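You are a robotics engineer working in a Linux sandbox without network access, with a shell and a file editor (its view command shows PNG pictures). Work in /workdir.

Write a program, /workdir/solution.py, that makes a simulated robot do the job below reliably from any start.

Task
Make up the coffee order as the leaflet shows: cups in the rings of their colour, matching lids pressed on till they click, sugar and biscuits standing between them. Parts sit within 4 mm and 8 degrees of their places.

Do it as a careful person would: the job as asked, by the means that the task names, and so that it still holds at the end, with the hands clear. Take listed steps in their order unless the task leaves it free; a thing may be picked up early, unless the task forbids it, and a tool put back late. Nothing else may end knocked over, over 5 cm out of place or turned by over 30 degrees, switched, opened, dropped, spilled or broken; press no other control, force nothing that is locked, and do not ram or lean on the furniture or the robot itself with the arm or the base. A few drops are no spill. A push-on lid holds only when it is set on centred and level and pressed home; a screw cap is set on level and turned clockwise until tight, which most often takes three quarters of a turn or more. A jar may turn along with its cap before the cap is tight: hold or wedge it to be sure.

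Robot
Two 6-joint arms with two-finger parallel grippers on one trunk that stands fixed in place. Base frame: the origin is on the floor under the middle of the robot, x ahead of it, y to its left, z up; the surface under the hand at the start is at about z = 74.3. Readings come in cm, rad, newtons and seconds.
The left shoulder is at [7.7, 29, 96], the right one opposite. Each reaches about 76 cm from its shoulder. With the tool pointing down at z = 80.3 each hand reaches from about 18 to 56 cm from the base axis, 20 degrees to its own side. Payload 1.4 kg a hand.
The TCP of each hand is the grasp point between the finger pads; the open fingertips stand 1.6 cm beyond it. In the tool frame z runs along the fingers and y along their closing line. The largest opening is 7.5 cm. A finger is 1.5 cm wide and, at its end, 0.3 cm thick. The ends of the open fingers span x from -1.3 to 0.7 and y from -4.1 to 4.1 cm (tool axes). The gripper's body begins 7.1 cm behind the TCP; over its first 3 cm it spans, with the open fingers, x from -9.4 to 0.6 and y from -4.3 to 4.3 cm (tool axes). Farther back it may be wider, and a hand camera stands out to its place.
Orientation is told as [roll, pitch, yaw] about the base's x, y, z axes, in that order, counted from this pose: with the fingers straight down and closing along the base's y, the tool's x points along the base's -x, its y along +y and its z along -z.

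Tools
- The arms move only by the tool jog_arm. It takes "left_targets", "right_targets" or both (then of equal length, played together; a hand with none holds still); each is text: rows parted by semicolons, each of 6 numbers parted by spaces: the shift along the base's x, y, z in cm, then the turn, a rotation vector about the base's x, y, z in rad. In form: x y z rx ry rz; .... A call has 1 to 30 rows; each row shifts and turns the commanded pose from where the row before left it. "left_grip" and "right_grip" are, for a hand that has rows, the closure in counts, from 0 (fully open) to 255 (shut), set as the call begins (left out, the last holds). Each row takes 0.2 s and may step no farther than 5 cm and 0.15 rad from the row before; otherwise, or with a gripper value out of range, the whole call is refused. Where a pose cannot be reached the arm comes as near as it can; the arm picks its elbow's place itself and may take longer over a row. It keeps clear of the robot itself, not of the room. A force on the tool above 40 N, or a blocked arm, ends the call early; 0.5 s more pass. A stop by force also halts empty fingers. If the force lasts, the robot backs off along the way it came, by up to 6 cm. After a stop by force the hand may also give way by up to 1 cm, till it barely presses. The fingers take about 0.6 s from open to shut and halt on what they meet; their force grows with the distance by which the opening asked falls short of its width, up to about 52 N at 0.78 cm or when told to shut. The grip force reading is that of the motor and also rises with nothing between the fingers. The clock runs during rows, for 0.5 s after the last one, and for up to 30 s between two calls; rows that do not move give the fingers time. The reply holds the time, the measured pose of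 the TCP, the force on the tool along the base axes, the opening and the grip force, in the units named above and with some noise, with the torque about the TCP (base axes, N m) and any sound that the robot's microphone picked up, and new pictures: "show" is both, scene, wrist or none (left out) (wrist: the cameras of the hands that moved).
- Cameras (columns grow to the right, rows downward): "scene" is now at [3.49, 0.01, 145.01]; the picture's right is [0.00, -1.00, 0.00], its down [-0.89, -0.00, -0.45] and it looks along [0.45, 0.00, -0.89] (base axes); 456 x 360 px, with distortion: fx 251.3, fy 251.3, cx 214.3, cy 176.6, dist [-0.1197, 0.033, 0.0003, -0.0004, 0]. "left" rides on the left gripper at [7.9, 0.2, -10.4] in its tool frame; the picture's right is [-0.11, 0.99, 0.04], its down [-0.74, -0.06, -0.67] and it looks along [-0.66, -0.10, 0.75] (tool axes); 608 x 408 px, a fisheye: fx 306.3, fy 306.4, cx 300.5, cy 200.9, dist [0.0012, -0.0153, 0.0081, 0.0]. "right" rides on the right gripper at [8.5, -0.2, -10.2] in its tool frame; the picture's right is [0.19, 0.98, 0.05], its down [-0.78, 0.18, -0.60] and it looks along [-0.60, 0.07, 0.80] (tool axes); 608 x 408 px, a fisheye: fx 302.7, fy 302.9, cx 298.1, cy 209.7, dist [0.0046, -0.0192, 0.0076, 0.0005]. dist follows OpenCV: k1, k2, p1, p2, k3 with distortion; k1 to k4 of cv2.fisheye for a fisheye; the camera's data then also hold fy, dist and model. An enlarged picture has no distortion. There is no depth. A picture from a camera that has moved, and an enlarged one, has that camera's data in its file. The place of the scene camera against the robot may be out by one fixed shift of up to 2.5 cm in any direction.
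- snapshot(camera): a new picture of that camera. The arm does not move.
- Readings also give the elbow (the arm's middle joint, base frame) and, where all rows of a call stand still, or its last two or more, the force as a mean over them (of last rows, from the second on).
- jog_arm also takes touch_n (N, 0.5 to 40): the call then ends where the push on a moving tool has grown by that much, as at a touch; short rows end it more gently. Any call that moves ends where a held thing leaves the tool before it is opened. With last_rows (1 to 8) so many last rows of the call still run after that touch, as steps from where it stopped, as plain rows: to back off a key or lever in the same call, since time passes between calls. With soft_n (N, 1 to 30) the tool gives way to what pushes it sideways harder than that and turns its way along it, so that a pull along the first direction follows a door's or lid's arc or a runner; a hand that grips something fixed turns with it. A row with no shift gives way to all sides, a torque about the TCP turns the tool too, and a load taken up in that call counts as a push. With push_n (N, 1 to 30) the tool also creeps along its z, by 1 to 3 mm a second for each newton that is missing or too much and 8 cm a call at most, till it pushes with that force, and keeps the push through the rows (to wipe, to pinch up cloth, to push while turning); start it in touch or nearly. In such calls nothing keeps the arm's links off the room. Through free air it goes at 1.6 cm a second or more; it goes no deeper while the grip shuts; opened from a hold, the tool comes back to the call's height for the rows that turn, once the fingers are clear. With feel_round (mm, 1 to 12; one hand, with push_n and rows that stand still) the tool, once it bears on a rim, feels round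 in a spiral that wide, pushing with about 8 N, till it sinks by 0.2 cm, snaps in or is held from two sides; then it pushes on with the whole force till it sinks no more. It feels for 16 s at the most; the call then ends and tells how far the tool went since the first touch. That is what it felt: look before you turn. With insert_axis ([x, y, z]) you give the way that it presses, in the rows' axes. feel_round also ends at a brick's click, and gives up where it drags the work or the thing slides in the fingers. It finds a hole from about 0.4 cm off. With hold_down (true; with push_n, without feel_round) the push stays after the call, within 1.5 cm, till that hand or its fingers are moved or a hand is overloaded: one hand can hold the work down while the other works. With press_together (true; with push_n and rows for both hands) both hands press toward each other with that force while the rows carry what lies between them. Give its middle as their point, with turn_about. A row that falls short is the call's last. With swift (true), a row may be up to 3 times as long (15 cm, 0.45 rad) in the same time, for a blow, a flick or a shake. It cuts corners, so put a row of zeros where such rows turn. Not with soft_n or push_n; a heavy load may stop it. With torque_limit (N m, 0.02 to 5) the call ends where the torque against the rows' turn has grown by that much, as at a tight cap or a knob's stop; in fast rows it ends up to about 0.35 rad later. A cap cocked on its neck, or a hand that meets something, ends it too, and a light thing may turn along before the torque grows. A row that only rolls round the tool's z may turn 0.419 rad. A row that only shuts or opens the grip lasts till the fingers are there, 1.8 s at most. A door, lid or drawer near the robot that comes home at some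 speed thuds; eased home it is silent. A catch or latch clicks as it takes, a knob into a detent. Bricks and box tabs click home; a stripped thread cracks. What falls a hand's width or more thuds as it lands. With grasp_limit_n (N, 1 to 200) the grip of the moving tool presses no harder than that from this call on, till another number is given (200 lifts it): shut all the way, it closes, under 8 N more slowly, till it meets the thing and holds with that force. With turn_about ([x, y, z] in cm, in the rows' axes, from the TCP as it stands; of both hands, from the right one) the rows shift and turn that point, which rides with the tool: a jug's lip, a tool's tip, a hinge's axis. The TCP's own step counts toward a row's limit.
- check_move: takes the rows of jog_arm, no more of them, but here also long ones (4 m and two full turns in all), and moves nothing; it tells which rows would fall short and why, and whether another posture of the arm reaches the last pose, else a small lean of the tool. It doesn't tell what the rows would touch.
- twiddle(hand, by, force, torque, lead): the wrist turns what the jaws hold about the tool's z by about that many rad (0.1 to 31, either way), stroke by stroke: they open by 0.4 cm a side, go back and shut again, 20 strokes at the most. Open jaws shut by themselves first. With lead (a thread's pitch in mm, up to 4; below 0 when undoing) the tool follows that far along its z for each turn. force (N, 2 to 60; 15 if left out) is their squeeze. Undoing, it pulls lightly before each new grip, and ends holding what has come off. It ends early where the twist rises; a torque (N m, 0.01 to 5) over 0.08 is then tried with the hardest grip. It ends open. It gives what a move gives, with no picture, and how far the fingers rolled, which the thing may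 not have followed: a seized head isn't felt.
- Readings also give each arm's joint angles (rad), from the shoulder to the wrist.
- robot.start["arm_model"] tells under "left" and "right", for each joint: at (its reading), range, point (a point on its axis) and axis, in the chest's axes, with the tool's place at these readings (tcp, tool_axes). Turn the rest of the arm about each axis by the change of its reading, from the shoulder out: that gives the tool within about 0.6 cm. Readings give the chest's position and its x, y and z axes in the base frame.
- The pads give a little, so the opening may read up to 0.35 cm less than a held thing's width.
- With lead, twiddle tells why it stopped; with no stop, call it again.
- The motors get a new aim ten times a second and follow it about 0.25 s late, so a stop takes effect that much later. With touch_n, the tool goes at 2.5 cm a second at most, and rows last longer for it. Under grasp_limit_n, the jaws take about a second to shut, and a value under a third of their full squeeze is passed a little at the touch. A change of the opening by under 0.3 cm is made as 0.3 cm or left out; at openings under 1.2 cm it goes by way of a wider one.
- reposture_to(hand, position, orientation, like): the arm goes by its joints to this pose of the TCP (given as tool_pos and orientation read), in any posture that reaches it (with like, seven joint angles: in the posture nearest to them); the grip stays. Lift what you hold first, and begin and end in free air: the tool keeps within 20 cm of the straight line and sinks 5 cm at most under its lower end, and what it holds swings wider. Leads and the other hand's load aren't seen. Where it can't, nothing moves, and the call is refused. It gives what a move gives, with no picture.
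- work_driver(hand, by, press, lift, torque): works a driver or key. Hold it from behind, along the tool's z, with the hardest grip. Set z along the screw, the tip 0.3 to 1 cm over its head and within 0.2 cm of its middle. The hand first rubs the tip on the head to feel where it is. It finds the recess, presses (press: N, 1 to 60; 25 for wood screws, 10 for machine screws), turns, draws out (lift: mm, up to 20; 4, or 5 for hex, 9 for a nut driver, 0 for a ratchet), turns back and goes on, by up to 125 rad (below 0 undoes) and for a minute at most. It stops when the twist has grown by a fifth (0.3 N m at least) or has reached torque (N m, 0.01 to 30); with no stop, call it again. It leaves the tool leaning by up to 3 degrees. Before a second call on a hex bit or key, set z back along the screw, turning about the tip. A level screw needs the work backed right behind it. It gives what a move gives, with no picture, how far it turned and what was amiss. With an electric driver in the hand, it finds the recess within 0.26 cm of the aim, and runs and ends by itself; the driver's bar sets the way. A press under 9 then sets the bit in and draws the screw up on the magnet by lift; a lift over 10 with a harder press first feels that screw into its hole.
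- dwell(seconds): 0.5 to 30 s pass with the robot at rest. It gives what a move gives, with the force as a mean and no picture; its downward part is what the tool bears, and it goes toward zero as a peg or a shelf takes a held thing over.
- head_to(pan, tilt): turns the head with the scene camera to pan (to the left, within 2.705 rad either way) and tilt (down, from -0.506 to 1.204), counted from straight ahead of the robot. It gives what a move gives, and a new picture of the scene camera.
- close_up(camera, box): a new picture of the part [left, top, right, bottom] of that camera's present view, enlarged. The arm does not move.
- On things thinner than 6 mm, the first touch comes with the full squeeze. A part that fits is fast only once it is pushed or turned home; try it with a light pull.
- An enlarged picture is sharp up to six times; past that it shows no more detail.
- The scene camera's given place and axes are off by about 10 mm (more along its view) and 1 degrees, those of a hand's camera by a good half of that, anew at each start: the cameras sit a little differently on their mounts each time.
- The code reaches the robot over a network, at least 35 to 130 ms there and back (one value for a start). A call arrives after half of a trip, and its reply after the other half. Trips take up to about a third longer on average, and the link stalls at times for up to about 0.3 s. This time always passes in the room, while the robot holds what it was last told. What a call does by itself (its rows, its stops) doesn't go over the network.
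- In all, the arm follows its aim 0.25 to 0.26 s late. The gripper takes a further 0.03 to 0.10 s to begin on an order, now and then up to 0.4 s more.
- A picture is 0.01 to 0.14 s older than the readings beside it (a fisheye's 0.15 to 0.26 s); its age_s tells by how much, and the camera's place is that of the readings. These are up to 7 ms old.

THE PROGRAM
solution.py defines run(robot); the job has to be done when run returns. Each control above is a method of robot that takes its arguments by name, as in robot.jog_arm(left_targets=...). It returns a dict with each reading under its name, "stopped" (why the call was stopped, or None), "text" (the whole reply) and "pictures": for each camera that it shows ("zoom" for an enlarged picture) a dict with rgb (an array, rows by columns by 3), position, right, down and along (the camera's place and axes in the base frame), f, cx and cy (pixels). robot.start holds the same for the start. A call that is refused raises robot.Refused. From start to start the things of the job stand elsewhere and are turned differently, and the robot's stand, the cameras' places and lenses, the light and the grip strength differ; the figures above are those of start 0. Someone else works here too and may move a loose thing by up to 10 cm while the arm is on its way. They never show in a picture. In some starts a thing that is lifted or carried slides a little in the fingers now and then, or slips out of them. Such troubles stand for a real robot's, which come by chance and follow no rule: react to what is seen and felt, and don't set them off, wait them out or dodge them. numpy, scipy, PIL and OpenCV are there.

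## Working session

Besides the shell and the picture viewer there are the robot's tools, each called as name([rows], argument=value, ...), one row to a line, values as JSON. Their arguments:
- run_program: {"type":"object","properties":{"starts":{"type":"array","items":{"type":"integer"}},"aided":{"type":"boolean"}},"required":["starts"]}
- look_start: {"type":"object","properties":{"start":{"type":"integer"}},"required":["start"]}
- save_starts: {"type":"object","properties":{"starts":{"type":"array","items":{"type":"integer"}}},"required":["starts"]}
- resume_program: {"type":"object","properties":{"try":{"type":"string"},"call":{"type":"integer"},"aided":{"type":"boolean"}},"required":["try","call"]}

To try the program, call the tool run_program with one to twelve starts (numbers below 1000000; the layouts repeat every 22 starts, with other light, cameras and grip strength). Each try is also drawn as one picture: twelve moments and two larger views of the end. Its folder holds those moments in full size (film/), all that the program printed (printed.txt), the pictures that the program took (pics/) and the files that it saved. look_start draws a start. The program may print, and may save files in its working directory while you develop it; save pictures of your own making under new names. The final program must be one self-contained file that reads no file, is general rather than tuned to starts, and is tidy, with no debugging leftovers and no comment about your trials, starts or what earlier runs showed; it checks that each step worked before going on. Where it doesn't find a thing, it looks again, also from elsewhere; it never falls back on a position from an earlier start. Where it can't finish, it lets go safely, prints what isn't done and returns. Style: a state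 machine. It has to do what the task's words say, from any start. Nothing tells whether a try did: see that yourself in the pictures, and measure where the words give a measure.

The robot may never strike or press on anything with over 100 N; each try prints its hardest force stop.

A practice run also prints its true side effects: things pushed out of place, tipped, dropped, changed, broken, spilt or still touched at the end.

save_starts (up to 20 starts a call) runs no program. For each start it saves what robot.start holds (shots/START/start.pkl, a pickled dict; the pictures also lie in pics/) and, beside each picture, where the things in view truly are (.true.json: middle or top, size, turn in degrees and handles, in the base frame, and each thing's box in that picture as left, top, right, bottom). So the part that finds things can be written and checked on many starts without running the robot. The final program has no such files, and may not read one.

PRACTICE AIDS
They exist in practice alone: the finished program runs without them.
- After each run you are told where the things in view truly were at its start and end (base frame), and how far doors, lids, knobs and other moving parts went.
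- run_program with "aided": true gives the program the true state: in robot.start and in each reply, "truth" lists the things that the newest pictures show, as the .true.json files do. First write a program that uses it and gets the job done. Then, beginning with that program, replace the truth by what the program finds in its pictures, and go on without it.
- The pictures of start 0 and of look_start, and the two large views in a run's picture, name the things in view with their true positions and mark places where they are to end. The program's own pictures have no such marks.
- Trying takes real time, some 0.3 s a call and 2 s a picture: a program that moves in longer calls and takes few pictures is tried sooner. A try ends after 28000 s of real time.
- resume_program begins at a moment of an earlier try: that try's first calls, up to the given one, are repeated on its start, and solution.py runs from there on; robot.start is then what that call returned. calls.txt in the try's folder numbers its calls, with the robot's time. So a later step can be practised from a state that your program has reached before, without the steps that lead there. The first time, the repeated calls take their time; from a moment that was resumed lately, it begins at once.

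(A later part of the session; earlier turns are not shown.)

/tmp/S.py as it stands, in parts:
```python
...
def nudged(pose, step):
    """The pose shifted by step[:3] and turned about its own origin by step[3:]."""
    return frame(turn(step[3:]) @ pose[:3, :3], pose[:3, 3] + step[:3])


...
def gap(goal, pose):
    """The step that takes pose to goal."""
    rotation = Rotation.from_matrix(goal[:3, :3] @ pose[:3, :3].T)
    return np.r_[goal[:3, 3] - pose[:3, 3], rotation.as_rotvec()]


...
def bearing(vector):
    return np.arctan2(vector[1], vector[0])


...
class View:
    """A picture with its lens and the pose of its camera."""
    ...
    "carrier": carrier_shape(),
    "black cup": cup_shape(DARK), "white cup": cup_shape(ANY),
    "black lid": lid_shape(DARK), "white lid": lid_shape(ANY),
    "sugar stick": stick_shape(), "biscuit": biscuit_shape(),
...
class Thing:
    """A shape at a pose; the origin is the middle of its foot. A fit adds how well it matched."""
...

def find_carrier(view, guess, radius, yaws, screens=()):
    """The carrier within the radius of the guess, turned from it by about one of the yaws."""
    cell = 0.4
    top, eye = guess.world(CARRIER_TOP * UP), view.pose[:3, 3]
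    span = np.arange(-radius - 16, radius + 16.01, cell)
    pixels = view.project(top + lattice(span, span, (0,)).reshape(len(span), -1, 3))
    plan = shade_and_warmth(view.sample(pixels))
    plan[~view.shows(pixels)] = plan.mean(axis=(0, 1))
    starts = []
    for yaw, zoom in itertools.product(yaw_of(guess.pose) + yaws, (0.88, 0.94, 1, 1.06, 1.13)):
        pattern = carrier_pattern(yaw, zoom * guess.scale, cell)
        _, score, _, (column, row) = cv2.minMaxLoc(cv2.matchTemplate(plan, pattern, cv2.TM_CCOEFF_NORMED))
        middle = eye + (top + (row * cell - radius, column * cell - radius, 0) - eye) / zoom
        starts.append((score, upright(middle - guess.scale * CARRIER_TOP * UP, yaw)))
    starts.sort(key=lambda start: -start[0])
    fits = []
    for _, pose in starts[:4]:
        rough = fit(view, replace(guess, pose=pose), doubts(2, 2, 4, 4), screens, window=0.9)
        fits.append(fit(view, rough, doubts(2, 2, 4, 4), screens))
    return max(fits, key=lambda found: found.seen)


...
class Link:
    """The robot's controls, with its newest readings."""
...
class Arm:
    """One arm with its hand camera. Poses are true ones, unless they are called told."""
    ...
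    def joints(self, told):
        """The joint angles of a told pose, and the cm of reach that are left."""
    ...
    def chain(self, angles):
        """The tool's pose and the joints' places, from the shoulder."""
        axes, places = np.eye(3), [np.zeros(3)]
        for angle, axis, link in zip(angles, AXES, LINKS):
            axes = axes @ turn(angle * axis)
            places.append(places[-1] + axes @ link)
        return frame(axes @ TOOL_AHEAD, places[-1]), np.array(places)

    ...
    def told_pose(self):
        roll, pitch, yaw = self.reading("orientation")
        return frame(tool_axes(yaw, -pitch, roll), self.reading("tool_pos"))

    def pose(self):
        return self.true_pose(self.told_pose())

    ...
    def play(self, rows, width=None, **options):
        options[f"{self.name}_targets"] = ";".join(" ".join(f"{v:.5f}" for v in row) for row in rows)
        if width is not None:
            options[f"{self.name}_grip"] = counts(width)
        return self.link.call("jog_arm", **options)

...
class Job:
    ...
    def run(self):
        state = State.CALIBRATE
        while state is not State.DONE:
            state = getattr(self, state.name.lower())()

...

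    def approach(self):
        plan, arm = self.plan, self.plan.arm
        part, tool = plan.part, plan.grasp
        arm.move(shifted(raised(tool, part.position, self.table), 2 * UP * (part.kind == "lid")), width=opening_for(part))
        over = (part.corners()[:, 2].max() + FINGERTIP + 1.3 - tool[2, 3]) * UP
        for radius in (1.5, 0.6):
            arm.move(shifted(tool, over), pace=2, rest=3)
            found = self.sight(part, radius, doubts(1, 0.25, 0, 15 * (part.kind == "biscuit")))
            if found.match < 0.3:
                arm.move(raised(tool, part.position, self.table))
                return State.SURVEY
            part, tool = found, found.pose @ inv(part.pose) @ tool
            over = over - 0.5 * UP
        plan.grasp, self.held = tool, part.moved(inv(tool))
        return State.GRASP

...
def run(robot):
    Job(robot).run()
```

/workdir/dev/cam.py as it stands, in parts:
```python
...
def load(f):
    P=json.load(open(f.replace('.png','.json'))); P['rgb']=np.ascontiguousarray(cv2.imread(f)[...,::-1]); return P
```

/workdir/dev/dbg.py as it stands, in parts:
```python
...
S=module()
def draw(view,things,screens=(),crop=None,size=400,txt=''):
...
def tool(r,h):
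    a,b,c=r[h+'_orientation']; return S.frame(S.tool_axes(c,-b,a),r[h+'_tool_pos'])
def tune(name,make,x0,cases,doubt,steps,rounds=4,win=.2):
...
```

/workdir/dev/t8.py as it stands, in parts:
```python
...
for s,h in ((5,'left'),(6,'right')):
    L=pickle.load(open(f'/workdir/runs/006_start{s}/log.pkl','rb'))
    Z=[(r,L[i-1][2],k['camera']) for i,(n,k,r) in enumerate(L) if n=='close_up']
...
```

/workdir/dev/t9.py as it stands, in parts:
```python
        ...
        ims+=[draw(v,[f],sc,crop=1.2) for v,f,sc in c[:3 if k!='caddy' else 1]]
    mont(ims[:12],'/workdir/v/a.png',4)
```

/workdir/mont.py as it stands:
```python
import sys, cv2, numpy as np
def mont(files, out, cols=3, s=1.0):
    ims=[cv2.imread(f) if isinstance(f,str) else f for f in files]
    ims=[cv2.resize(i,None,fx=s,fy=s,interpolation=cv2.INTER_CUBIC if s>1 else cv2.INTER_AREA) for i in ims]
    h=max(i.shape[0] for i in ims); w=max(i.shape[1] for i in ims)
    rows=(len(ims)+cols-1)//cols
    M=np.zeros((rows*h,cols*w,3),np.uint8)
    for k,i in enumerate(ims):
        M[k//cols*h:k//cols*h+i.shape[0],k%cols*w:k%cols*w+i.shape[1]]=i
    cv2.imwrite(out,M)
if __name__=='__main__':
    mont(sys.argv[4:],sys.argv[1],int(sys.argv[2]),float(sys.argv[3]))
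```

run_program(starts=[4,8,2], aided=true)

```text
start 4: the program ran to its end; ended at 647 s after 513 calls; force stops 1, the hardest at 52 N; side effects: none; picture: runs/007_start4/film.png
truly, at the start (base frame, cm): cup carrier middle [33.3, 2.5, 75.9], turned -115.0 degrees; black piccolo cup middle [31.3, 21.9, 77.5], turned -101.0 degrees; black piccolo cup middle [39.0, 22.6, 77.5], turned -105.0 degrees; white piccolo cup middle [24.7, -18.9, 77.5], turned 180.0 degrees; white piccolo cup middle [49.6, -16.5, 77.5], turned -111.0 degrees; wrapped biscuit middle [52.6, 22.5, 78.6], turned 108.0 degrees; sugar stick middle [50.6, 28.1, 78.7]; wrapped biscuit middle [52.8, -26.4, 78.6], turned 111.0 degrees; sugar stick middle [54.8, -31.9, 78.7]; black piccolo lid middle [31.3, 34.6, 75.2], turned -51.0 degrees; black piccolo lid middle [42.8, 34.0, 75.2], turned -155.0 degrees; white piccolo lid middle [23.8, -35.2, 75.2], turned 24.0 degrees; white piccolo lid middle [38.3, -27.7, 75.2], turned -6.0 degrees; sugar caddy middle [51.7, 25.1, 75.7], turned -70.0 degrees; sugar caddy middle [53.8, -29.0, 75.7], turned -69.0 degrees; leaflet middle [66.1, -1.1, 86.8], turned -88.0 degrees
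truly, at the end (base frame, cm): cup carrier middle [34.0, 2.5, 75.9], turned -116.0 degrees; black piccolo cup middle [33.1, 11.4, 77.9], turned -79.0 degrees; black piccolo cup middle [41.7, 7.5, 77.9], turned -129.0 degrees; white piccolo cup middle [34.6, -6.5, 77.9], turned 173.0 degrees; white piccolo cup middle [26.6, -2.5, 77.9], turned -87.0 degrees; wrapped biscuit middle [53.0, 21.5, 78.6], turned 110.0 degrees; sugar stick middle [48.5, 33.2, 75.0]; wrapped biscuit middle [28.3, 5.2, 78.4], turned 64.0 degrees; sugar stick middle [36.6, 2.5, 80.7]; black piccolo lid middle [41.7, 7.5, 81.3], turned -95.0 degrees; black piccolo lid middle [33.1, 11.4, 81.3], turned 180.0 degrees; white piccolo lid middle [23.8, -35.2, 75.2], turned 24.0 degrees; white piccolo lid middle [34.6, -6.5, 81.3], turned 13.0 degrees
Not done: biscuit, white lid, sugar stick
calls 513 views 188 real 773 cpu 51

start 8: the program ran to its end; ended at 664 s after 519 calls; force stops 2, the hardest at 61 N; side effects: none; picture: runs/007_start8/film.png
truly, at the start (base frame, cm): cup carrier middle [39.1, 3.1, 74.7], turned -96.0 degrees; black piccolo cup middle [30.8, 25.0, 76.4], turned 127.0 degrees; black piccolo cup middle [44.4, 24.6, 76.4], turned -85.0 degrees; white piccolo cup middle [32.4, -16.3, 76.4], turned -65.0 degrees; white piccolo cup middle [41.7, -16.9, 76.4], turned -10.0 degrees; wrapped biscuit middle [56.0, 30.4, 77.6], turned -94.0 degrees; sugar stick middle [55.8, 36.9, 77.7]; wrapped biscuit middle [53.6, -19.0, 77.6], turned 88.0 degrees; sugar stick middle [54.1, -25.4, 77.7]; black piccolo lid middle [31.1, 38.7, 73.9], turned -22.0 degrees; black piccolo lid middle [45.4, 35.1, 73.9], turned -58.0 degrees; white piccolo lid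 middle [27.4, -29.8, 73.9], turned 31.0 degrees; white piccolo lid middle [44.1, -33.7, 73.9], turned 52.0 degrees; sugar caddy middle [55.9, 33.4, 74.4], turned -88.0 degrees; sugar caddy middle [53.8, -22.0, 74.4], turned -86.0 degrees; leaflet middle [68.4, 2.9, 86.9], turned -90.0 degrees
truly, at the end (base frame, cm): cup carrier middle [39.9, 2.4, 74.7], turned -96.0 degrees; black piccolo cup middle [30.3, 23.5, 76.4], turned 133.0 degrees; black piccolo cup middle [45.7, 10.0, 76.8], turned -100.0 degrees; white piccolo cup middle [44.1, -6.5, 76.8], turned -61.0 degrees; white piccolo cup middle [34.2, -5.3, 76.8], turned 12.0 degrees; wrapped biscuit middle [36.3, 2.6, 77.1], turned -96.0 degrees; sugar stick middle [42.6, 2.2, 77.4]; wrapped biscuit middle [51.4, -1.2, 73.9], turned 165.0 degrees; sugar stick middle [55.4, -22.6, 76.4]; black piccolo lid middle [45.7, 10.0, 80.5], turned -64.0 degrees; black piccolo lid middle [36.0, 11.3, 77.1], turned -96.0 degrees; white piccolo lid middle [27.4, -29.8, 73.9], turned 31.0 degrees; white piccolo lid middle [44.1, -6.5, 80.5], turned 92.0 degrees
Not done: white lid, sugar stick
calls 519 views 195 real 778 cpu 51

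start 2: the program ran to its end; ended at 683 s after 490 calls; force stops 3, the hardest at 61 N; side effects: none; picture: runs/007_start2/film.png
truly, at the start (base frame, cm): cup carrier middle [41.7, 6.3, 74.6], turned 90.0 degrees; black piccolo cup middle [30.7, 27.8, 76.1], turned 67.0 degrees; black piccolo cup middle [45.8, 25.5, 76.1], turned -69.0 degrees; white piccolo cup middle [40.6, -13.7, 76.1], turned -80.0 degrees; white piccolo cup middle [49.0, -13.6, 76.1], turned -92.0 degrees; wrapped biscuit middle [58.5, 28.5, 77.1], turned 115.0 degrees; sugar stick middle [56.2, 33.6, 77.2]; wrapped biscuit middle [63.5, -13.1, 77.1], turned 88.0 degrees; sugar stick middle [63.3, -18.7, 77.2]; black piccolo lid middle [33.1, 39.9, 74.0], turned -65.0 degrees; black piccolo lid middle [51.1, 45.0, 74.0], turned -62.0 degrees; white piccolo lid middle [40.9, -24.9, 74.0], turned -52.0 degrees; white piccolo lid middle [55.6, -27.4, 74.0], turned 100.0 degrees; sugar caddy middle [63.4, -15.7, 74.4], turned -92.0 degrees
truly, at the end (base frame, cm): cup carrier middle [47.1, 13.8, 74.6], turned 86.0 degrees; black piccolo cup middle [42.4, 7.0, 76.5], turned 24.0 degrees; black piccolo cup middle [51.0, 6.2, 76.5], turned -106.0 degrees; white piccolo cup middle [43.5, 21.4, 76.5], turned -58.0 degrees; white piccolo cup middle [51.9, 20.8, 76.5], turned -70.0 degrees; wrapped biscuit middle [46.6, 6.6, 79.3], turned 90.0 degrees; sugar stick middle [55.5, 34.8, 77.8]; wrapped biscuit middle [36.3, 7.2, 76.6], turned 89.0 degrees; sugar stick middle [63.3, -18.6, 77.2]; black piccolo lid middle [38.5, -1.9, 74.0], turned -124.0 degrees; black piccolo lid middle [46.8, -1.6, 74.0], turned -118.0 degrees; white piccolo lid middle [39.4, 16.7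, 76.7], turned 44.0 degrees; white piccolo lid middle [51.9, 20.8, 79.6], turned 146.0 degrees
Not done: sugar stick, sugar stick
calls 490 views 183 real 783 cpu 53
```

```bash
cd /workdir/dev && export OMP_NUM_THREADS=1 && cat > lg.py <<'E'
from dbg import *
import re
NM={'black piccolo cup':'black cup','white piccolo cup':'white cup','black piccolo lid':'black lid','white piccolo lid':'white lid','wrapped biscuit':'biscuit','sugar stick':'sugar stick','sugar caddy':'caddy','cup carrier':'carrier'}
def TH(d): return S.Thing(**d)
def f1(a,n=1): return '['+' '.join('%.*f'%(n,x) for x in a)+']'
class Log:
    def __init__(s,run):
        d=glob.glob('/workdir/runs/%03d_start%s'%tuple(int(x) for x in run.split(':')))[0]; s.dir=d
        s.L,s.V,s.start=pickle.load(open(d+'/log.pkl','rb'))
        s.items=[]
        for i,e in enumerate(s.L):
            if e[0]=='state' and e[2]=='approach': s.items.append(i)
        s.items.append(len(s.L))
    def view(s,e):
        v=S.View(s.V[e[1]][1]); v.pose=e[2]; return v
    def arm(s,e):
        class F: pass
        R=F(); R.start=s.start; a=S.Arm(S.Link(R),e[3]['arm']); a.errors,a.mount,a.told_mount,_=e[5][a.name=='right']; return a
    def item(s,k): return s.L[s.items[k]:s.items[k+1]] if k>=0 else s.L[:s.items[0]]
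    def pic(s,e,crop=1.3,size=330):
        v=s.view(e); res=[TH(t) for c,t in e[5]] if isinstance(e[5],list) else [TH(e[5])]
        return draw(v,res,[TH(t) for t in e[4]],crop=crop if len(res)==1 and res[0].name!='carrier' else None,size=size,txt='v%d %s %.2f'%(e[1],res[0].name,res[0].match) if res else '')
    def pics(s,ids,cols=4,**k): mont([s.pic(e,**k) for e in s.L if e[0] in('fit','seek','find_carrier') and e[1] in ids],'/workdir/v/a.png',cols)
    def head(s,k):
        e=s.item(k)[0]; p=e[3]; g,r=p['grasp'],p['release']
        hd=lambda t:np.degrees(S.bearing(t[:3,1])-np.pi/2)
        return '#%d call %d %s %s merit %.1f lean %.0f at %s hd %.0f -> %s hd %.0f'%(k,e[1],p['part']['name'],p['arm'],p['merit'],np.degrees(np.arccos(-g[2,2])),f1(g[:2,3]),hd(g),f1(r[:2,3]),hd(r))
    def show(s,k,states=None,calls=True):
        I=s.item(k); a=s.arm(I[0]); h=a.name; print(s.head(k)); on=True; nm=I[0][3]['part']['name']; z0=I[0][4]['pose'][2,3]
        for e in I:
            if e[0]=='state':
                on=states is None and e[2] not in('survey','choose') or states is not None and e[2] in states
                if on: print('--',e[2])
            elif e[0]=='call' and h+'_tool_pos' in e[4]:
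                r=e[4]; a.link.readings=r; k_=e[3]
                if not(on and calls): continue
                rows=np.array([[float(x) for x in q.split()] for q in k_.get(h+'_targets','0 0 0 0 0 0').split(';')]); P=a.pose()[:3,3]
                T=[t for t in r.get('truth',[]) if NM.get(t['name'])==nm]; t=min(T,key=lambda t:S.norm(P[:2]-t['centre'][:2])) if T else None
                ex={x:y for x,y in r.items() if not re.match('left_|right_|chest|head|t$|text|truth',x) and y is not None}
                print(e[1],f1(rows.sum(0)[:3],2),{x.replace(h+'_',''):y for x,y in k_.items() if 'targets' not in x} or '','->',f1(P-[0,0,z0],2),'F',f1(r[h+'_ft_force'],0),'w%.2f g%.0f'%(r[h+'_gripper_width'],r[h+'_grip_force']),'T'+f1(t['centre'])+str(t.get('tilt','')) if t else '',ex or '')
            elif e[0] in('fit','seek','find_carrier') and on:
                f=TH(e[5]); g=S.gap(f.pose,e[3]['pose'])
                print('     v%d %s m%.2f n%d d%s r%s at %s'%(e[1],f.name,f.match,f.seen,f1(g[:3],2),f1(np.degrees(g[3:])),f1(f.position-[0,0,z0],2)))
E
python3 - <<'E'
from lg import *
g=Log('7:4')
for k in range(len(g.items)-1): print(g.head(k))
g.show(0); g.show(5)
E
ls -la /workdir/runs/007_start4/log.pkl; du -sh /workdir/runs/007_start4
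```

```text
#0 call 39 white cup right merit 1.9 lean 20 at [25.6 -19.0] hd 29 -> [35.1 -6.7] hd 39
#1 call 87 white cup right merit 1.9 lean 20 at [50.5 -16.6] hd 17 -> [26.8 -2.7] hd 41
#2 call 132 black cup left merit 1.9 lean 20 at [40.0 22.4] hd -13 -> [41.8 7.4] hd -32
#3 call 177 black cup left merit 1.8 lean 20 at [32.2 21.7] hd -42 -> [33.5 11.3] hd -34
#4 call 220 white lid right merit 2.0 lean 20 at [39.3 -27.9] hd 4 -> [35.1 -6.7] hd 39
#5 call 260 black lid left merit 2.0 lean 20 at [32.3 34.5] hd 10 -> [41.8 7.3] hd -32
#6 call 304 white lid right merit 2.0 lean 20 at [24.8 -35.3] hd -16 -> [26.8 -2.7] hd 53
#7 call 319 white lid right merit 2.0 lean 20 at [24.8 -35.3] hd -16 -> [26.8 -2.7] hd 53
#8 call 334 black lid left merit 2.0 lean 20 at [43.8 33.9] hd 6 -> [33.5 11.3] hd -34
#9 call 375 sugar stick left merit 1.8 lean 20 at [51.7 28.0] hd -2 -> [36.2 1.4] hd -43
#10 call 394 sugar stick right merit 1.8 lean 20 at [55.9 -32.0] hd -2 -> [36.2 1.4] hd 46
#11 call 436 biscuit right merit 1.3 lean 20 at [53.3 -25.6] hd 62 -> [28.7 5.0] hd -25
#12 call 482 biscuit left merit 0.4 lean 34 at [54.5 22.7] hd 73 -> [39.9 -0.3] hd -25
#13 call 498 biscuit left merit 0.2 lean 34 at [54.6 22.2] hd 73 -> [39.9 -0.3] hd -25
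#0 call 39 white cup right merit 1.9 lean 20 at [25.6 -19.0] hd 29 -> [35.1 -6.7] hd 39
-- approach
40 [5.72 29.24 -9.62] {'grip': 0} -> [25.50 -18.99 15.96] F [0 -1 0] w7.51 g0 T[24.7 -18.9 77.5]0 {"right joints allow a turn about the tool's z of": [2.269, -2.269]}
41 [0.16 0.08 -6.95]  -> [25.79 -19.00 9.12] F [0 -0 1] w7.51 g0 T[24.7 -18.9 77.5]0 {"right joints allow a turn about the tool's z of": [2.094, -1.222]}
     v24 white cup m0.73 n76 d[-0.14 -0.15 0.05] r[-0.0 0.0 0.0] at [25.50 -19.14 0.06]
43 [-0.28 -0.14 -0.52]  -> [25.40 -19.19 8.62] F [0 -0 1] w7.51 g0 T[24.7 -18.9 77.5]0 {"right joints allow a turn about the tool's z of": [2.094, -1.222]}
     v25 white cup m0.71 n74 d[-0.01 -0.01 -0.02] r[0.0 0.0 0.0] at [25.49 -19.15 0.05]
-- grasp
45 [0.10 0.05 -0.81]  -> [25.54 -19.15 7.88] F [-1 1 0] w7.51 g0 T[24.7 -18.9 77.5]0 {"right joints allow a turn about the tool's z of": [2.094, -1.047]}
46 [-0.04 0.01 -0.81]  -> [25.54 -19.11 7.04] F [-0 -1 2] w7.51 g0 T[24.7 -18.9 77.5]0 {"right joints allow a turn about the tool's z of": [2.094, -1.047]}
47 [-0.04 -0.03 -0.81]  -> [25.61 -19.08 6.27] F [-0 -1 2] w7.51 g0 T[24.7 -18.9 77.5]0 {"right joints allow a turn about the tool's z of": [2.094, -1.047]}
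48 [-0.12 -0.07 -0.35]  -> [25.36 -19.24 5.93] F [-1 -1 3] w7.51 g0 T[24.7 -18.9 77.5]0 {"right joints allow a turn about the tool's z of": [2.094, -0.873]}
     v26 white cup m0.68 n71 d[0.02 0.01 -0.07] r[-0.7 0.4 0.0] at [25.51 -19.15 -0.02]
50 [0.00 0.00 0.00] {'grasp_limit_n': 10, 'grip': 255} -> [25.33 -19.23 5.81] F [0 -0 0] w5.97 g12 T[24.7 -18.9 77.5]0 {"right joints allow a turn about the tool's z of": [2.269, -1.047]}
     v27 white cup m0.67 n58 d[-0.05 -0.06 0.22] r[0.3 0.1 0.0] at [25.42 -19.21 0.08]
52 [0.14 -0.05 10.18]  -> [25.21 -19.42 15.36] F [0 0 -2] w5.97 g13 T[24.5 -19.1 87.0]1 {"right joints allow a turn about the tool's z of": [2.269, -2.094]}
     v28 white cup m0.77 n66 d[0.01 0.07 0.02] r[0.3 0.1 -0.0] at [25.25 -19.37 9.65]
-- carry
54 [9.92 12.78 0.49]  -> [35.16 -6.83 16.11] F [-1 -1 -2] w5.97 g12 T[34.5 -6.5 87.7]0 {"right joints allow a turn about the tool's z of": [2.094, -2.094]}
-- insert
55 [-0.21 0.04 -1.50]  -> [34.94 -6.67 14.87] F [0 0 -0] w5.97 g12 T[34.2 -6.3 86.5]0 {"right joints allow a turn about the tool's z of": [2.094, -2.094]}
56 [0.01 -0.13 -1.51]  -> [34.95 -6.69 13.27] F [-2 -4 -2] w5.97 g12 T[34.3 -6.3 84.9]0 {"right joints allow a turn about the tool's z of": [2.094, -2.094]}
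57 [0.01 -0.11 -1.51]  -> [35.06 -6.78 11.88] F [0 1 0] w5.97 g13 T[34.3 -6.3 83.5]1 {"right joints allow a turn about the tool's z of": [2.094, -2.094]}
58 [-0.11 -0.02 -1.51]  -> [34.88 -6.88 10.35] F [1 1 -1] w5.97 g12 T[34.1 -6.4 82.0]1 {"right joints allow a turn about the tool's z of": [2.094, -2.094]}
59 [0.07 0.06 -0.15]  -> [34.88 -6.91 10.13] F [0 -1 -1] w5.97 g12 T[34.1 -6.5 81.8]0 {"right joints allow a turn about the tool's z of": [2.094, -2.094]}
60 [0.00 0.00 0.00]  -> [34.87 -6.90 10.12] F [-1 0 -1] w5.97 g12 T[34.1 -6.5 81.8]0 {"right joints allow a turn about the tool's z of": [2.094, -2.094]}
     v29 white cup m0.79 n68 d[-0.01 -0.03 -0.00] r[-0.3 -0.1 -0.0] at [35.01 -6.80 4.41]
     v30 carrier m0.99 n237 d[0.04 -0.07 0.01] r[0.1 -0.0 0.0] at [34.34 2.23 0.01]
63 [0.15 0.01 -0.93]  -> [35.03 -6.80 9.33] F [0 -0 -0] w5.97 g12 T[34.3 -6.3 81.0]1 {"right joints allow a turn about the tool's z of": [2.094, -2.094]}
64 [-0.01 -0.10 -0.13]  -> [35.06 -6.82 9.21] F [1 0 -0] w5.97 g12 T[34.3 -6.3 80.9]1 {"right joints allow a turn about the tool's z of": [2.094, -2.094]}
65 [0.00 0.00 0.00]  -> [35.06 -6.82 9.22] F [1 0 0] w5.97 g13 T[34.3 -6.3 80.9]1 {"right joints allow a turn about the tool's z of": [2.094, -2.094]}
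     v31 white cup m0.77 n67 d[-0.00 0.06 -0.01] r[0.2 0.1 -0.0] at [35.21 -6.64 3.49]
     v32 carrier m0.99 n226 d[0.04 -0.02 0.00] r[0.1 0.0 -0.1] at [34.38 2.21 0.01]
68 [-0.03 -0.14 -0.40]  -> [35.05 -7.08 8.74] F [0 0 -1] w5.97 g13 T[34.3 -6.6 80.4]1 {"right joints allow a turn about the tool's z of": [2.094, -2.094]}
69 [-0.02 0.13 -0.40]  -> [35.05 -6.95 8.35] F [0 1 -1] w5.97 g12 T[34.3 -6.5 80.0]1 {"right joints allow a turn about the tool's z of": [2.094, -2.094]}
70 [-0.02 -0.01 -0.40]  -> [34.96 -6.96 7.93] F [0 1 -1] w5.97 g13 T[34.3 -6.5 79.6]1 {"right joints allow a turn about the tool's z of": [2.094, -2.094]}
71 [0.07 -0.00 -0.40]  -> [35.06 -6.93 7.49] F [-0 -0 -2] w5.97 g12 T[34.4 -6.5 79.1]1 {"right joints allow a turn about the tool's z of": [2.094, -2.094]}
72 [-0.02 -0.03 -0.40]  -> [35.02 -6.93 7.09] F [0 -0 0] w5.97 g13 T[34.3 -6.5 78.7]1 {"right joints allow a turn about the tool's z of": [2.094, -2.094]}
73 [0.02 -0.03 -0.40]  -> [35.04 -6.96 6.75] F [-1 0 -0] w5.97 g12 T[34.3 -6.5 78.4]1 {"right joints allow a turn about the tool's z of": [2.094, -2.094]}
74 [-0.00 0.00 -0.40]  -> [35.10 -7.00 6.37] F [-1 -1 -0] w5.97 g12 T[34.4 -6.6 78.0]1 {"right joints allow a turn about the tool's z of": [2.094, -2.094]}
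75 [-0.06 0.05 -0.26]  -> [35.12 -6.95 6.20] F [-4 -3 1] w5.97 g13 T[34.4 -6.6 77.9]0 {"right joints allow a turn about the tool's z of": [2.094, -2.094]}
76 [-0.08 -0.01 -0.08]  -> [35.11 -6.92 6.22] F [0 -0 1] w5.97 g13 T[34.4 -6.5 77.9]0 {"right joints allow a turn about the tool's z of": [2.094, -2.094]}
77 [-0.07 -0.04 -0.10]  -> [35.13 -6.94 6.21] F [0 -0 2] w5.97 g12 T[34.4 -6.5 77.9]0 {"right joints allow a turn about the tool's z of": [2.094, -2.094]}
78 [-0.09 -0.02 -0.09]  -> [35.10 -6.92 6.19] F [-3 -2 2] w5.97 g12 T[34.4 -6.5 77.9]0 {"right joints allow a turn about the tool's z of": [2.094, -2.094]}
     v33 white cup m0.77 n41 d[-0.21 -0.18 -0.05] r[-1.3 1.9 -0.0] at [35.04 -6.93 0.41]
-- release
80 [0.00 0.00 0.00] {'grip': 0} -> [35.03 -6.96 6.02] F [0 -0 0] w7.48 g0 T[34.4 -6.5 77.9]0 {"right joints allow a turn about the tool's z of": [2.094, -2.094]}
81 [0.01 -0.06 5.03]  -> [34.92 -7.01 10.49] F [0 -0 -1] w7.48 g0 T[34.4 -6.5 77.9]0 {"right joints allow a turn about the tool's z of": [2.094, -2.094]}
     v34 white cup m0.99 n71 d[0.23 0.13 0.32] r[0.7 -1.3 -0.0] at [35.17 -6.85 0.56]
84 [0.20 0.24 7.42]  -> [35.08 -6.67 17.93] F [1 0 -1] w7.48 g0 T[34.4 -6.5 77.9]0 {"right joints allow a turn about the tool's z of": [2.094, -2.094]}
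#5 call 260 black lid left merit 2.0 lean 20 at [32.3 34.5] hd 10 -> [41.8 7.3] hd -32
-- approach
261 [11.70 -12.27 -11.86] {'grip': 11} -> [32.21 34.47 14.47] F [3 1 2] w7.18 g0 T[31.3 34.6 75.2]0 {"left joints allow a turn about the tool's z of": [2.094, -2.094]}
262 [0.06 -0.08 -9.93]  -> [32.39 34.52 4.65] F [1 -0 1] w7.18 g0 T[31.3 34.6 75.2]0 {"left joints allow a turn about the tool's z of": [2.094, -2.269]}
     v95 black lid m0.82 n46 d[-0.12 0.09 -0.05] r[0.0 -0.0 -0.0] at [32.19 34.54 -0.05]
264 [-0.19 0.02 -0.73]  -> [32.16 34.54 3.83] F [1 -1 -0] w7.18 g0 T[31.3 34.6 75.2]0 {"left joints allow a turn about the tool's z of": [2.094, -2.269]}
     v96 black lid m0.84 n46 d[-0.02 0.01 0.02] r[0.0 -0.0 0.0] at [32.17 34.55 -0.03]
-- grasp
266 [0.02 0.00 -0.79]  -> [32.11 34.57 2.89] F [4 -0 -1] w7.18 g0 T[31.3 34.6 75.2]0 {"left joints allow a turn about the tool's z of": [2.094, -2.269]}
267 [0.07 -0.02 -0.49]  -> [32.20 34.55 2.52] F [1 -0 1] w7.18 g0 T[31.3 34.6 75.2]0 {"left joints allow a turn about the tool's z of": [2.094, -2.094]}
268 [-0.02 -0.00 -0.12]  -> [32.23 34.57 2.37] F [1 1 1] w7.18 g0 T[31.3 34.6 75.2]0 {"left joints allow a turn about the tool's z of": [2.094, -2.269]}
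     v97 black lid m0.80 n45 d[0.01 -0.06 -0.05] r[0.1 -0.2 0.0] at [32.18 34.49 -0.08]
270 [0.00 0.00 0.00] {'grasp_limit_n': 10, 'grip': 255} -> [32.42 34.52 2.44] F [-1 0 2] w5.29 g8 T[31.4 34.6 75.2]0 {"left joints allow a turn about the tool's z of": [2.094, -2.269]}
     v98 black lid m0.92 n46 d[-0.07 -0.03 -0.09] r[0.3 0.2 -0.0] at [32.31 34.48 -0.10]
272 [-0.18 0.08 9.87]  -> [31.97 34.53 12.17] F [-0 -1 -1] w5.29 g8 T[30.8 34.6 84.8]1 {"left joints allow a turn about the tool's z of": [2.094, -2.269]}
     v99 black lid m0.90 n46 d[0.02 0.01 -0.01] r[0.0 -0.1 0.0] at [31.83 34.48 9.62]
-- carry
274 [10.12 -26.25 0.45]  -> [41.74 7.54 12.53] F [-1 1 0] w5.29 g8 T[40.5 7.9 85.2]1 {"left joints allow a turn about the tool's z of": [2.094, -2.094]}
-- insert
275 [0.15 -0.24 -1.49]  -> [41.99 7.17 11.33] F [2 -0 1] w5.29 g8 T[40.8 7.5 84.0]1 {"left joints allow a turn about the tool's z of": [2.094, -2.094]}
276 [-0.10 0.14 -0.70]  -> [41.92 7.24 10.75] F [1 -1 1] w5.29 g8 T[40.6 7.4 83.4]1 {"left joints allow a turn about the tool's z of": [2.094, -2.094]}
277 [-0.02 0.08 -0.12]  -> [41.91 7.32 10.55] F [3 -3 0] w5.29 g8 T[40.6 7.5 83.2]1 {"left joints allow a turn about the tool's z of": [2.094, -2.094]}
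278 [0.00 0.00 0.00]  -> [41.92 7.34 10.53] F [0 0 0] w5.29 g8 T[40.6 7.5 83.2]1 {"left joints allow a turn about the tool's z of": [2.094, -2.094]}
     v100 black lid m0.88 n45 d[-0.00 0.00 -0.01] r[-0.2 0.0 0.0] at [41.79 7.38 7.97]
     v101 carrier m0.92 n167 d[0.35 0.20 -0.01] r[-0.2 0.1 0.4] at [34.65 2.50 -0.01]
281 [0.29 0.23 -0.91]  -> [42.00 7.61 9.47] F [2 -1 0] w5.29 g8 T[40.7 7.8 82.1]2 {"left joints allow a turn about the tool's z of": [2.094, -2.094]}
282 [0.00 0.00 0.00]  -> [41.99 7.60 9.47] F [1 0 -0] w5.29 g9 T[40.7 7.8 82.1]2 {"left joints allow a turn about the tool's z of": [2.094, -2.094]}
     v102 black lid m0.70 n35 d[-0.01 -0.01 -0.03] r[-0.1 -0.3 -0.0] at [41.83 7.65 6.87]
     v103 carrier m0.97 n178 d[0.00 0.01 -0.03] r[0.0 -0.0 0.0] at [34.65 2.51 -0.04]
285 [0.24 -0.02 -0.40]  -> [42.18 7.64 9.12] F [-2 1 0] w5.29 g8 T[40.9 7.9 81.8]0 {"left joints allow a turn about the tool's z of": [2.094, -2.094]}
286 [0.06 -0.05 -0.40]  -> [42.42 7.54 8.96] F [5 -3 -0] w5.29 g9 T[41.1 7.7 81.6]1 {"left joints allow a turn about the tool's z of": [2.094, -2.094]}
287 [-0.18 0.05 -0.32]  -> [42.39 7.56 8.74] F [-0 -1 3] w5.29 g8 T[41.1 7.7 81.4]0 {"left joints allow a turn about the tool's z of": [2.094, -2.094]}
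288 [-0.15 0.03 -0.11]  -> [42.36 7.43 8.70] F [-5 4 2] w5.29 g8 T[41.2 7.7 81.4]0 {"left joints allow a turn about the tool's z of": [2.094, -2.094]}
289 [-0.12 0.16 -0.08]  -> [42.38 7.50 8.73] F [-0 -1 2] w5.29 g8 T[41.2 7.7 81.4]0 {"left joints allow a turn about the tool's z of": [2.094, -2.094]}
290 [-0.14 0.09 -0.10]  -> [42.40 7.52 8.73] F [2 -2 3] w5.29 g8 T[41.2 7.7 81.4]0 {"left joints allow a turn about the tool's z of": [2.094, -2.094]}
291 [-0.16 0.07 -0.10]  -> [42.38 7.51 8.68] F [0 0 4] w5.29 g8 T[41.2 7.7 81.4]0 {"left joints allow a turn about the tool's z of": [2.094, -2.094]}
     v104 black lid m0.80 n28 d[-0.02 0.00 0.10] r[-0.2 -0.0 -0.0] at [42.23 7.56 6.19]
293 [0.00 0.00 0.00] {'push_n': 8, 'insert_axis': [0, 0, -1]} -> [42.43 7.45 8.65] F [0 -0 8] w5.29 g8 T[41.2 7.7 81.3]1 {"left joints allow a turn about the tool's z of": [2.094, -2.094]}
294 [0.00 0.00 0.00] {'push_n': 16, 'insert_axis': [0, 0, -1]} -> [42.49 7.42 8.49] F [-3 1 16] w5.29 g9 T[41.3 7.7 81.2]1 {"left joints allow a turn about the tool's z of": [2.094, -2.094], 'heard': 'snap'}
295 [0.00 0.00 0.00] {'push_n': 28, 'insert_axis': [0, 0, -1]} -> [42.62 7.34 8.39] F [-5 2 26] w5.29 g8 T[41.4 7.6 81.2]1 {"left joints allow a turn about the tool's z of": [2.094, -2.094]}
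     v105 black lid m0.82 n27 d[-0.10 0.05 0.04] r[1.1 1.0 0.0] at [42.41 7.40 5.93]
-- release
297 [0.00 0.00 0.00] {'grip': 11} -> [42.42 7.52 4.80] F [0 0 -1] w7.18 g0 T[41.4 7.6 81.3]0 {'stopped': 'stopped in row 2 (left hand): the force on the tool passed its limit at 52 N (the readings are from after the stop); the commanded pose is now the measured one', "left joints allow a turn about the tool's z of": [2.094, -2.094], 'stops so far': '1, the hardest at 52 N', 'stopped in row 2 (left hand)': 'the force on the tool passed its limit at 52 N (the readings are from after the stop); the commanded pose is now the measured one'}
298 [0.02 0.03 4.97]  -> [42.26 7.61 9.15] F [-0 -0 -0] w7.18 g0 T[41.4 7.6 81.3]0 {"left joints allow a turn about the tool's z of": [2.094, -2.094], 'stops so far': '1, the hardest at 52 N'}
     v106 black lid m0.00 n0 d[-0.50 -0.50 0.00] r[0.0 0.0 0.0] at [41.63 7.15 2.35]
301 [-0.42 -0.21 5.22]  -> [41.93 7.34 14.49] F [-1 0 -0] w7.18 g0 T[41.4 7.6 81.3]0 {"left joints allow a turn about the tool's z of": [2.094, -2.094], 'stops so far': '1, the hardest at 52 N'}
-rw-r--r-- 1 agent agent 175810652 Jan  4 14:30 /workdir/runs/007_start4/log.pkl
243M	/workdir/runs/007_start4
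```

```bash
cd /workdir/dev && export OMP_NUM_THREADS=1 && sed -i "s/re.match('left_|right_|chest|head|t\$|text|truth',x)/re.match('left_|right_|chest|head |t\$|text|truth|.* joints allow|stops so|stopped in',x)/" lg.py && cat > t13.py <<'E'
from lg import *
for run in('7:4','7:8'):
  g=Log(run)
  for h in('left','right'):
    class F: pass
    R=F(); R.start=g.start; a=S.Arm(S.Link(R),h); cmd=a.told_pose(); X=[];Y=[]; ok=True
    for e in g.L:
        if e[0]!='call' or h+'_targets' not in e[3]: continue
        a.link.readings=r=e[4]
        for q in e[3][h+'_targets'].split(';'): cmd=S.nudged(cmd,np.array([float(x) for x in q.split()]))
        if 'push_n' in e[3]: ok=False
        if r['stopped']: cmd=a.told_pose(); ok=False
        if not ok: continue
        q,_=a.joints(a.told_pose()); qc,_=a.joints(cmd); P=a.chain(q)[0]
        J=np.array([S.gap(a.chain(q+1e-4*d)[0],P)/1e-4 for d in np.eye(6)])
        w=np.r_[np.array(r[h+'_ft_force'])/100,r[h+'_moment']]
        X.append(q-qc); Y.append(J@w)
    X=np.array(X);Y=np.array(Y)
    o=[np.polyfit(X[:,i],Y[:,i],1) for i in range(6)]
    print(run,h,len(X),'K',f1([x[0] for x in o]),'off deg',f1([np.degrees(x[1]/x[0]) for x in o],2),'corr',f1([np.corrcoef(X[:,i],Y[:,i])[0,1] for i in range(6)],2),'sd dq',f1(np.degrees(X.std(0)),2))
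g=Log('7:4')
print([e[4]['text'][-700:] for e in g.L if e[0]=='call' and e[1]==294][0])
for r in('7:4','7:8','7:2'):
    g=Log(r); print([(e[1],e[3].get('push_n'),e[4]['heard']) for e in g.L if e[0]=='call' and 'heard' in e[4]],[(e[1],e[4]['stopped'][:90]) for e in g.L if e[0]=='call' and e[4].get('stopped')])
E
python3 t13.py
```

```text
7:4 left 91 K [7.7 42.8 68.2 -11.2 2.7 5.4] off deg [-0.01 -0.04 0.32 -0.82 0.12 -0.16] corr [0.12 0.50 0.55 -0.17 0.13 0.39] sd dq [0.14 0.32 0.36 0.40 0.24 0.19]
7:4 right 92 K [5.4 45.9 56.5 -7.0 1.5 0.6] off deg [-0.27 0.29 0.33 -1.34 -0.29 -0.19] corr [0.10 0.56 0.46 -0.14 0.07 0.06] sd dq [0.18 0.31 0.31 0.46 0.25 0.22]
7:8 left 48 K [10.9 35.2 32.2 3.9 -0.9 6.8] off deg [-0.13 0.22 0.25 0.38 1.29 0.10] corr [0.16 0.42 0.24 0.07 -0.04 0.41] sd dq [0.15 0.30 0.30 0.43 0.21 0.16]
7:8 right 92 K [11.8 35.4 32.8 -10.7 -0.1 3.3] off deg [-0.05 0.50 0.67 -1.84 -15.26 -0.08] corr [0.17 0.36 0.23 -0.17 -0.00 0.29] sd dq [0.16 0.32 0.36 0.55 0.26 0.20]
pper_width: 5.29
left_grip_force: 8.8
left_joint angles: [0.548, 0.579, 0.0, 1.696, 0.569, 1.566, -0.037]
left_elbow: [19.99, 21.42, 118.08]
right_tool_pos: [19.42, -48.09, 100.43]
right_orientation: [0.003, -0.016, -0.456]
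right_ft_force: [-0.6, 0.9, -0.6]
right_mean force: [-0.48, 0.94, -0.67]
right_moment: [-0.06, -0.02, 0.02]
right_gripper_width: 7.48
right_grip_force: 0.0
right_joint angles: [-0.862, -0.035, 0.0, 1.761, 1.401, 1.562, -0.405]
right_elbow: [6.7, -30.78, 122.39]
left joints allow a turn about the tool's z of: [2.094, -2.094]
chest position: [-0.03, -0.01, 96.0]
chest axes: [[1.0, 0.0, 0.0003], [0.0, 1.0, 0.0], [-0.0003, 0.0, 1.0]]
head pan, tilt: [0.002, 1.002]
heard: snap
[(250, 16, 'snap'), (294, 16, 'snap'), (365, 16, 'snap')] [(297, 'stopped in row 2 (left hand): the force on the tool passed its limit at 52 N (the readings'), (343, 'stopped in row 5 (left hand): the held thing left the tool; the commanded pose is now the ')]
[(252, 28, 'snap'), (289, 16, 'snap')] [(188, 'stopped in row 12 (left hand): the held thing left the tool; the commanded pose is now the'), (254, 'stopped in row 2 (right hand): the force on the tool passed its limit at 58 N (the reading'), (292, 'stopped in row 2 (left hand): the force on the tool passed its limit at 61 N (the readings')]
[(247, 28, 'snap')] [(249, 'stopped in row 1 (right hand): the force on the tool passed its limit at 41 N (the reading'), (287, 'stopped in row 1 (right hand): the force on the tool passed its limit at 61 N (the reading'), (303, 'stopped in row 2 (left hand): the force on the tool passed its limit at 40 N (the readings')]
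```

```bash
cd /workdir/dev && export OMP_NUM_THREADS=1 && python3 - <<'E'
from lg import *
g=Log('7:4')
ids=[]
for k in(6,9,10,11):
    g.show(k,calls=False); ids+=[e[1] for e in g.item(k) if e[0]=='seek']
print(ids)
E
```

```text
#6 call 304 white lid right merit 2.0 lean 20 at [24.8 -35.3] hd -16 -> [26.8 -2.7] hd 53
-- approach
     v110 white lid m0.98 n49 d[0.11 -0.02 -0.13] r[-0.0 -0.0 0.0] at [24.87 -35.36 -0.14]
     v111 white lid m0.98 n49 d[-0.00 0.01 0.02] r[-0.0 -0.0 0.0] at [24.87 -35.36 -0.12]
-- grasp
     v112 white lid m1.00 n50 d[0.05 -0.01 -0.11] r[-0.1 -1.0 0.0] at [24.92 -35.37 -0.23]
     v113 white lid m0.22 n11 d[0.33 0.58 0.09] r[2.6 0.5 -0.0] at [24.70 -36.55 -0.21]
     v114 white lid m0.40 n19 d[0.04 0.44 -0.28] r[5.1 2.6 -0.0] at [24.73 -36.12 -0.50]
#9 call 375 sugar stick left merit 1.8 lean 20 at [51.7 28.0] hd -2 -> [36.2 1.4] hd -43
-- approach
     v139 sugar stick m0.62 n35 d[-0.34 0.04 0.44] r[0.0 0.0 -0.0] at [51.38 28.04 1.04]
     v140 sugar stick m0.60 n37 d[-0.58 0.01 0.45] r[0.0 0.0 -0.0] at [50.81 28.05 1.49]
-- grasp
     v141 sugar stick m0.74 n43 d[0.17 0.07 -0.35] r[0.3 -0.8 0.0] at [50.98 28.12 1.14]
     v142 sugar stick m0.59 n10 d[0.35 0.14 0.00] r[0.7 -0.2 0.0] at [51.28 28.17 0.96]
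     v143 sugar stick m0.74 n37 d[-0.53 -0.00 0.50] r[-0.8 -3.1 0.0] at [50.49 28.20 10.37]
#10 call 394 sugar stick right merit 1.8 lean 20 at [55.9 -32.0] hd -2 -> [36.2 1.4] hd 46
-- approach
     v146 sugar stick m0.57 n33 d[-0.30 0.15 0.61] r[-0.0 0.0 0.0] at [55.55 -31.90 1.21]
     v147 sugar stick m0.65 n39 d[-0.43 0.01 0.31] r[-0.0 0.0 0.0] at [55.12 -31.89 1.52]
-- grasp
     v148 sugar stick m0.83 n48 d[-0.31 -0.17 -0.25] r[-0.6 1.6 -0.0] at [54.81 -32.06 1.27]
     v149 sugar stick m0.55 n12 d[0.19 -0.18 -0.00] r[-1.6 0.5 -0.0] at [55.07 -32.10 1.15]
     v150 sugar stick m0.68 n30 d[-0.05 -0.12 0.26] r[-1.8 -0.9 0.0] at [54.84 -32.12 10.16]
-- carry
-- insert
     v151 sugar stick m0.70 n30 d[-0.05 -0.11 0.18] r[-1.2 0.0 -0.0] at [35.96 1.17 4.50]
     v152 carrier m0.95 n160 d[0.77 -0.06 0.01] r[0.3 -0.1 -0.4] at [35.07 2.24 0.01]
     v153 sugar stick m0.64 n28 d[-0.02 0.16 -0.07] r[3.6 -0.2 -0.0] at [37.00 1.65 3.45]
     v154 carrier m1.00 n163 d[0.02 -0.04 0.01] r[-0.1 -0.0 -0.1] at [35.09 2.20 0.02]
     v155 sugar stick m0.58 n19 d[-0.25 0.37 0.32] r[3.9 3.7 -0.0] at [37.09 1.99 2.95]
-- release
     v156 sugar stick m0.40 n25 d[-0.29 0.25 -0.17] r[-0.8 0.1 -0.0] at [36.37 1.75 2.14]
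#11 call 436 biscuit right merit 1.3 lean 20 at [53.3 -25.6] hd 62 -> [28.7 5.0] hd -25
-- approach
     v160 biscuit m0.80 n43 d[0.82 -0.12 -0.65] r[-0.0 -0.0 -42.6] at [54.09 -25.75 -0.05]
     v161 biscuit m0.94 n60 d[-0.09 -0.67 0.55] r[-0.0 -0.0 1.6] at [53.99 -26.42 0.49]
-- grasp
     v162 biscuit m0.95 n61 d[-0.05 -0.22 -0.03] r[-0.5 0.8 -0.1] at [53.94 -26.64 0.47]
     v163 biscuit m0.98 n44 d[0.27 0.13 0.25] r[0.2 -0.9 -0.1] at [54.08 -26.53 0.54]
     v164 biscuit m0.91 n71 d[0.33 0.12 0.02] r[1.8 -3.9 0.5] at [54.27 -26.24 7.67]
-- carry
-- insert
     v165 biscuit m0.85 n67 d[-0.02 0.03 0.03] r[0.1 0.1 -0.4] at [28.68 4.97 4.48]
     v166 carrier m0.93 n108 d[0.75 -0.11 -0.02] r[0.0 -0.2 -0.3] at [35.05 2.19 -0.02]
     v167 biscuit m0.96 n72 d[-0.24 0.10 0.31] r[1.3 3.0 -0.3] at [28.99 4.94 3.70]
     v168 carrier m0.96 n108 d[0.04 -0.02 0.02] r[-0.0 -0.0 -0.0] at [35.08 2.18 -0.01]
     v169 biscuit m0.90 n37 d[0.11 -0.06 0.11] r[-0.7 -0.9 0.5] at [29.64 4.74 0.56]
-- release
     v170 biscuit m0.95 n55 d[-0.12 0.11 -0.35] r[1.1 1.6 -0.3] at [29.52 4.78 0.08]
[110, 111, 112, 113, 114, 139, 140, 141, 142, 143, 146, 147, 148, 149, 150, 151, 153, 155, 156, 160, 161, 162, 163, 164, 165, 167, 169, 170]
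```

```bash
cd /workdir/dev && export OMP_NUM_THREADS=1 && python3 - <<'E'
from lg import *
g=Log('7:4')
g.pics([112,113,139,141,142,150,161,162,163,164,165,167],crop=1.4,size=380)
g.show(6,states=['grasp'])
E
```

```text
#6 call 304 white lid right merit 2.0 lean 20 at [24.8 -35.3] hd -16 -> [26.8 -2.7] hd 53
-- grasp
310 [0.64 1.87 -0.81]  -> [24.25 -37.21 15.92] F [1 -1 0] w7.18 g0 T[23.8 -35.2 75.2]0 {'right hand out of reach, approached as far as the arm can': "row 1 (row 1: the arm would meet the robot's body; short by 0.4 cm and 0.0 rad)", "right joints allow a turn about the tool's z of": [0.0, -2.094], 'stops so far': '1, the hardest at 52 N'}
     v112 white lid m1.00 n50 d[0.05 -0.01 -0.11] r[-0.1 -1.0 0.0] at [24.92 -35.37 -0.23]
312 [0.00 0.00 0.00] {'grasp_limit_n': 10, 'grip': 255} -> [24.26 -37.22 15.87] F [1 -0 1] w0.03 g0 T[23.8 -35.2 75.2]0 {"right joints allow a turn about the tool's z of": [0.0, -2.094], 'stops so far': '1, the hardest at 52 N'}
     v113 white lid m0.22 n11 d[0.33 0.58 0.09] r[2.6 0.5 -0.0] at [24.70 -36.55 -0.21]
314 [0.65 1.87 -3.57]  -> [24.26 -37.22 15.87] F [-0 0 0] w0.03 g0 T[23.8 -35.2 75.2]0 {'right hand out of reach, approached as far as the arm can': "row 1 (row 1: the arm would meet the robot's body; short by 0.4 cm and 0.0 rad)", "right joints allow a turn about the tool's z of": [0.0, -2.094], 'stops so far': '1, the hardest at 52 N'}
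     v114 white lid m0.40 n19 d[0.04 0.44 -0.28] r[5.1 2.6 -0.0] at [24.73 -36.12 -0.50]
316 [0.00 0.00 0.00] {'grip': 0} -> [24.24 -37.25 15.87] F [1 -0 0] w7.48 g0 T[23.8 -35.2 75.2]0 {"right joints allow a turn about the tool's z of": [0.0, -2.094], 'stops so far': '1, the hardest at 52 N'}
```

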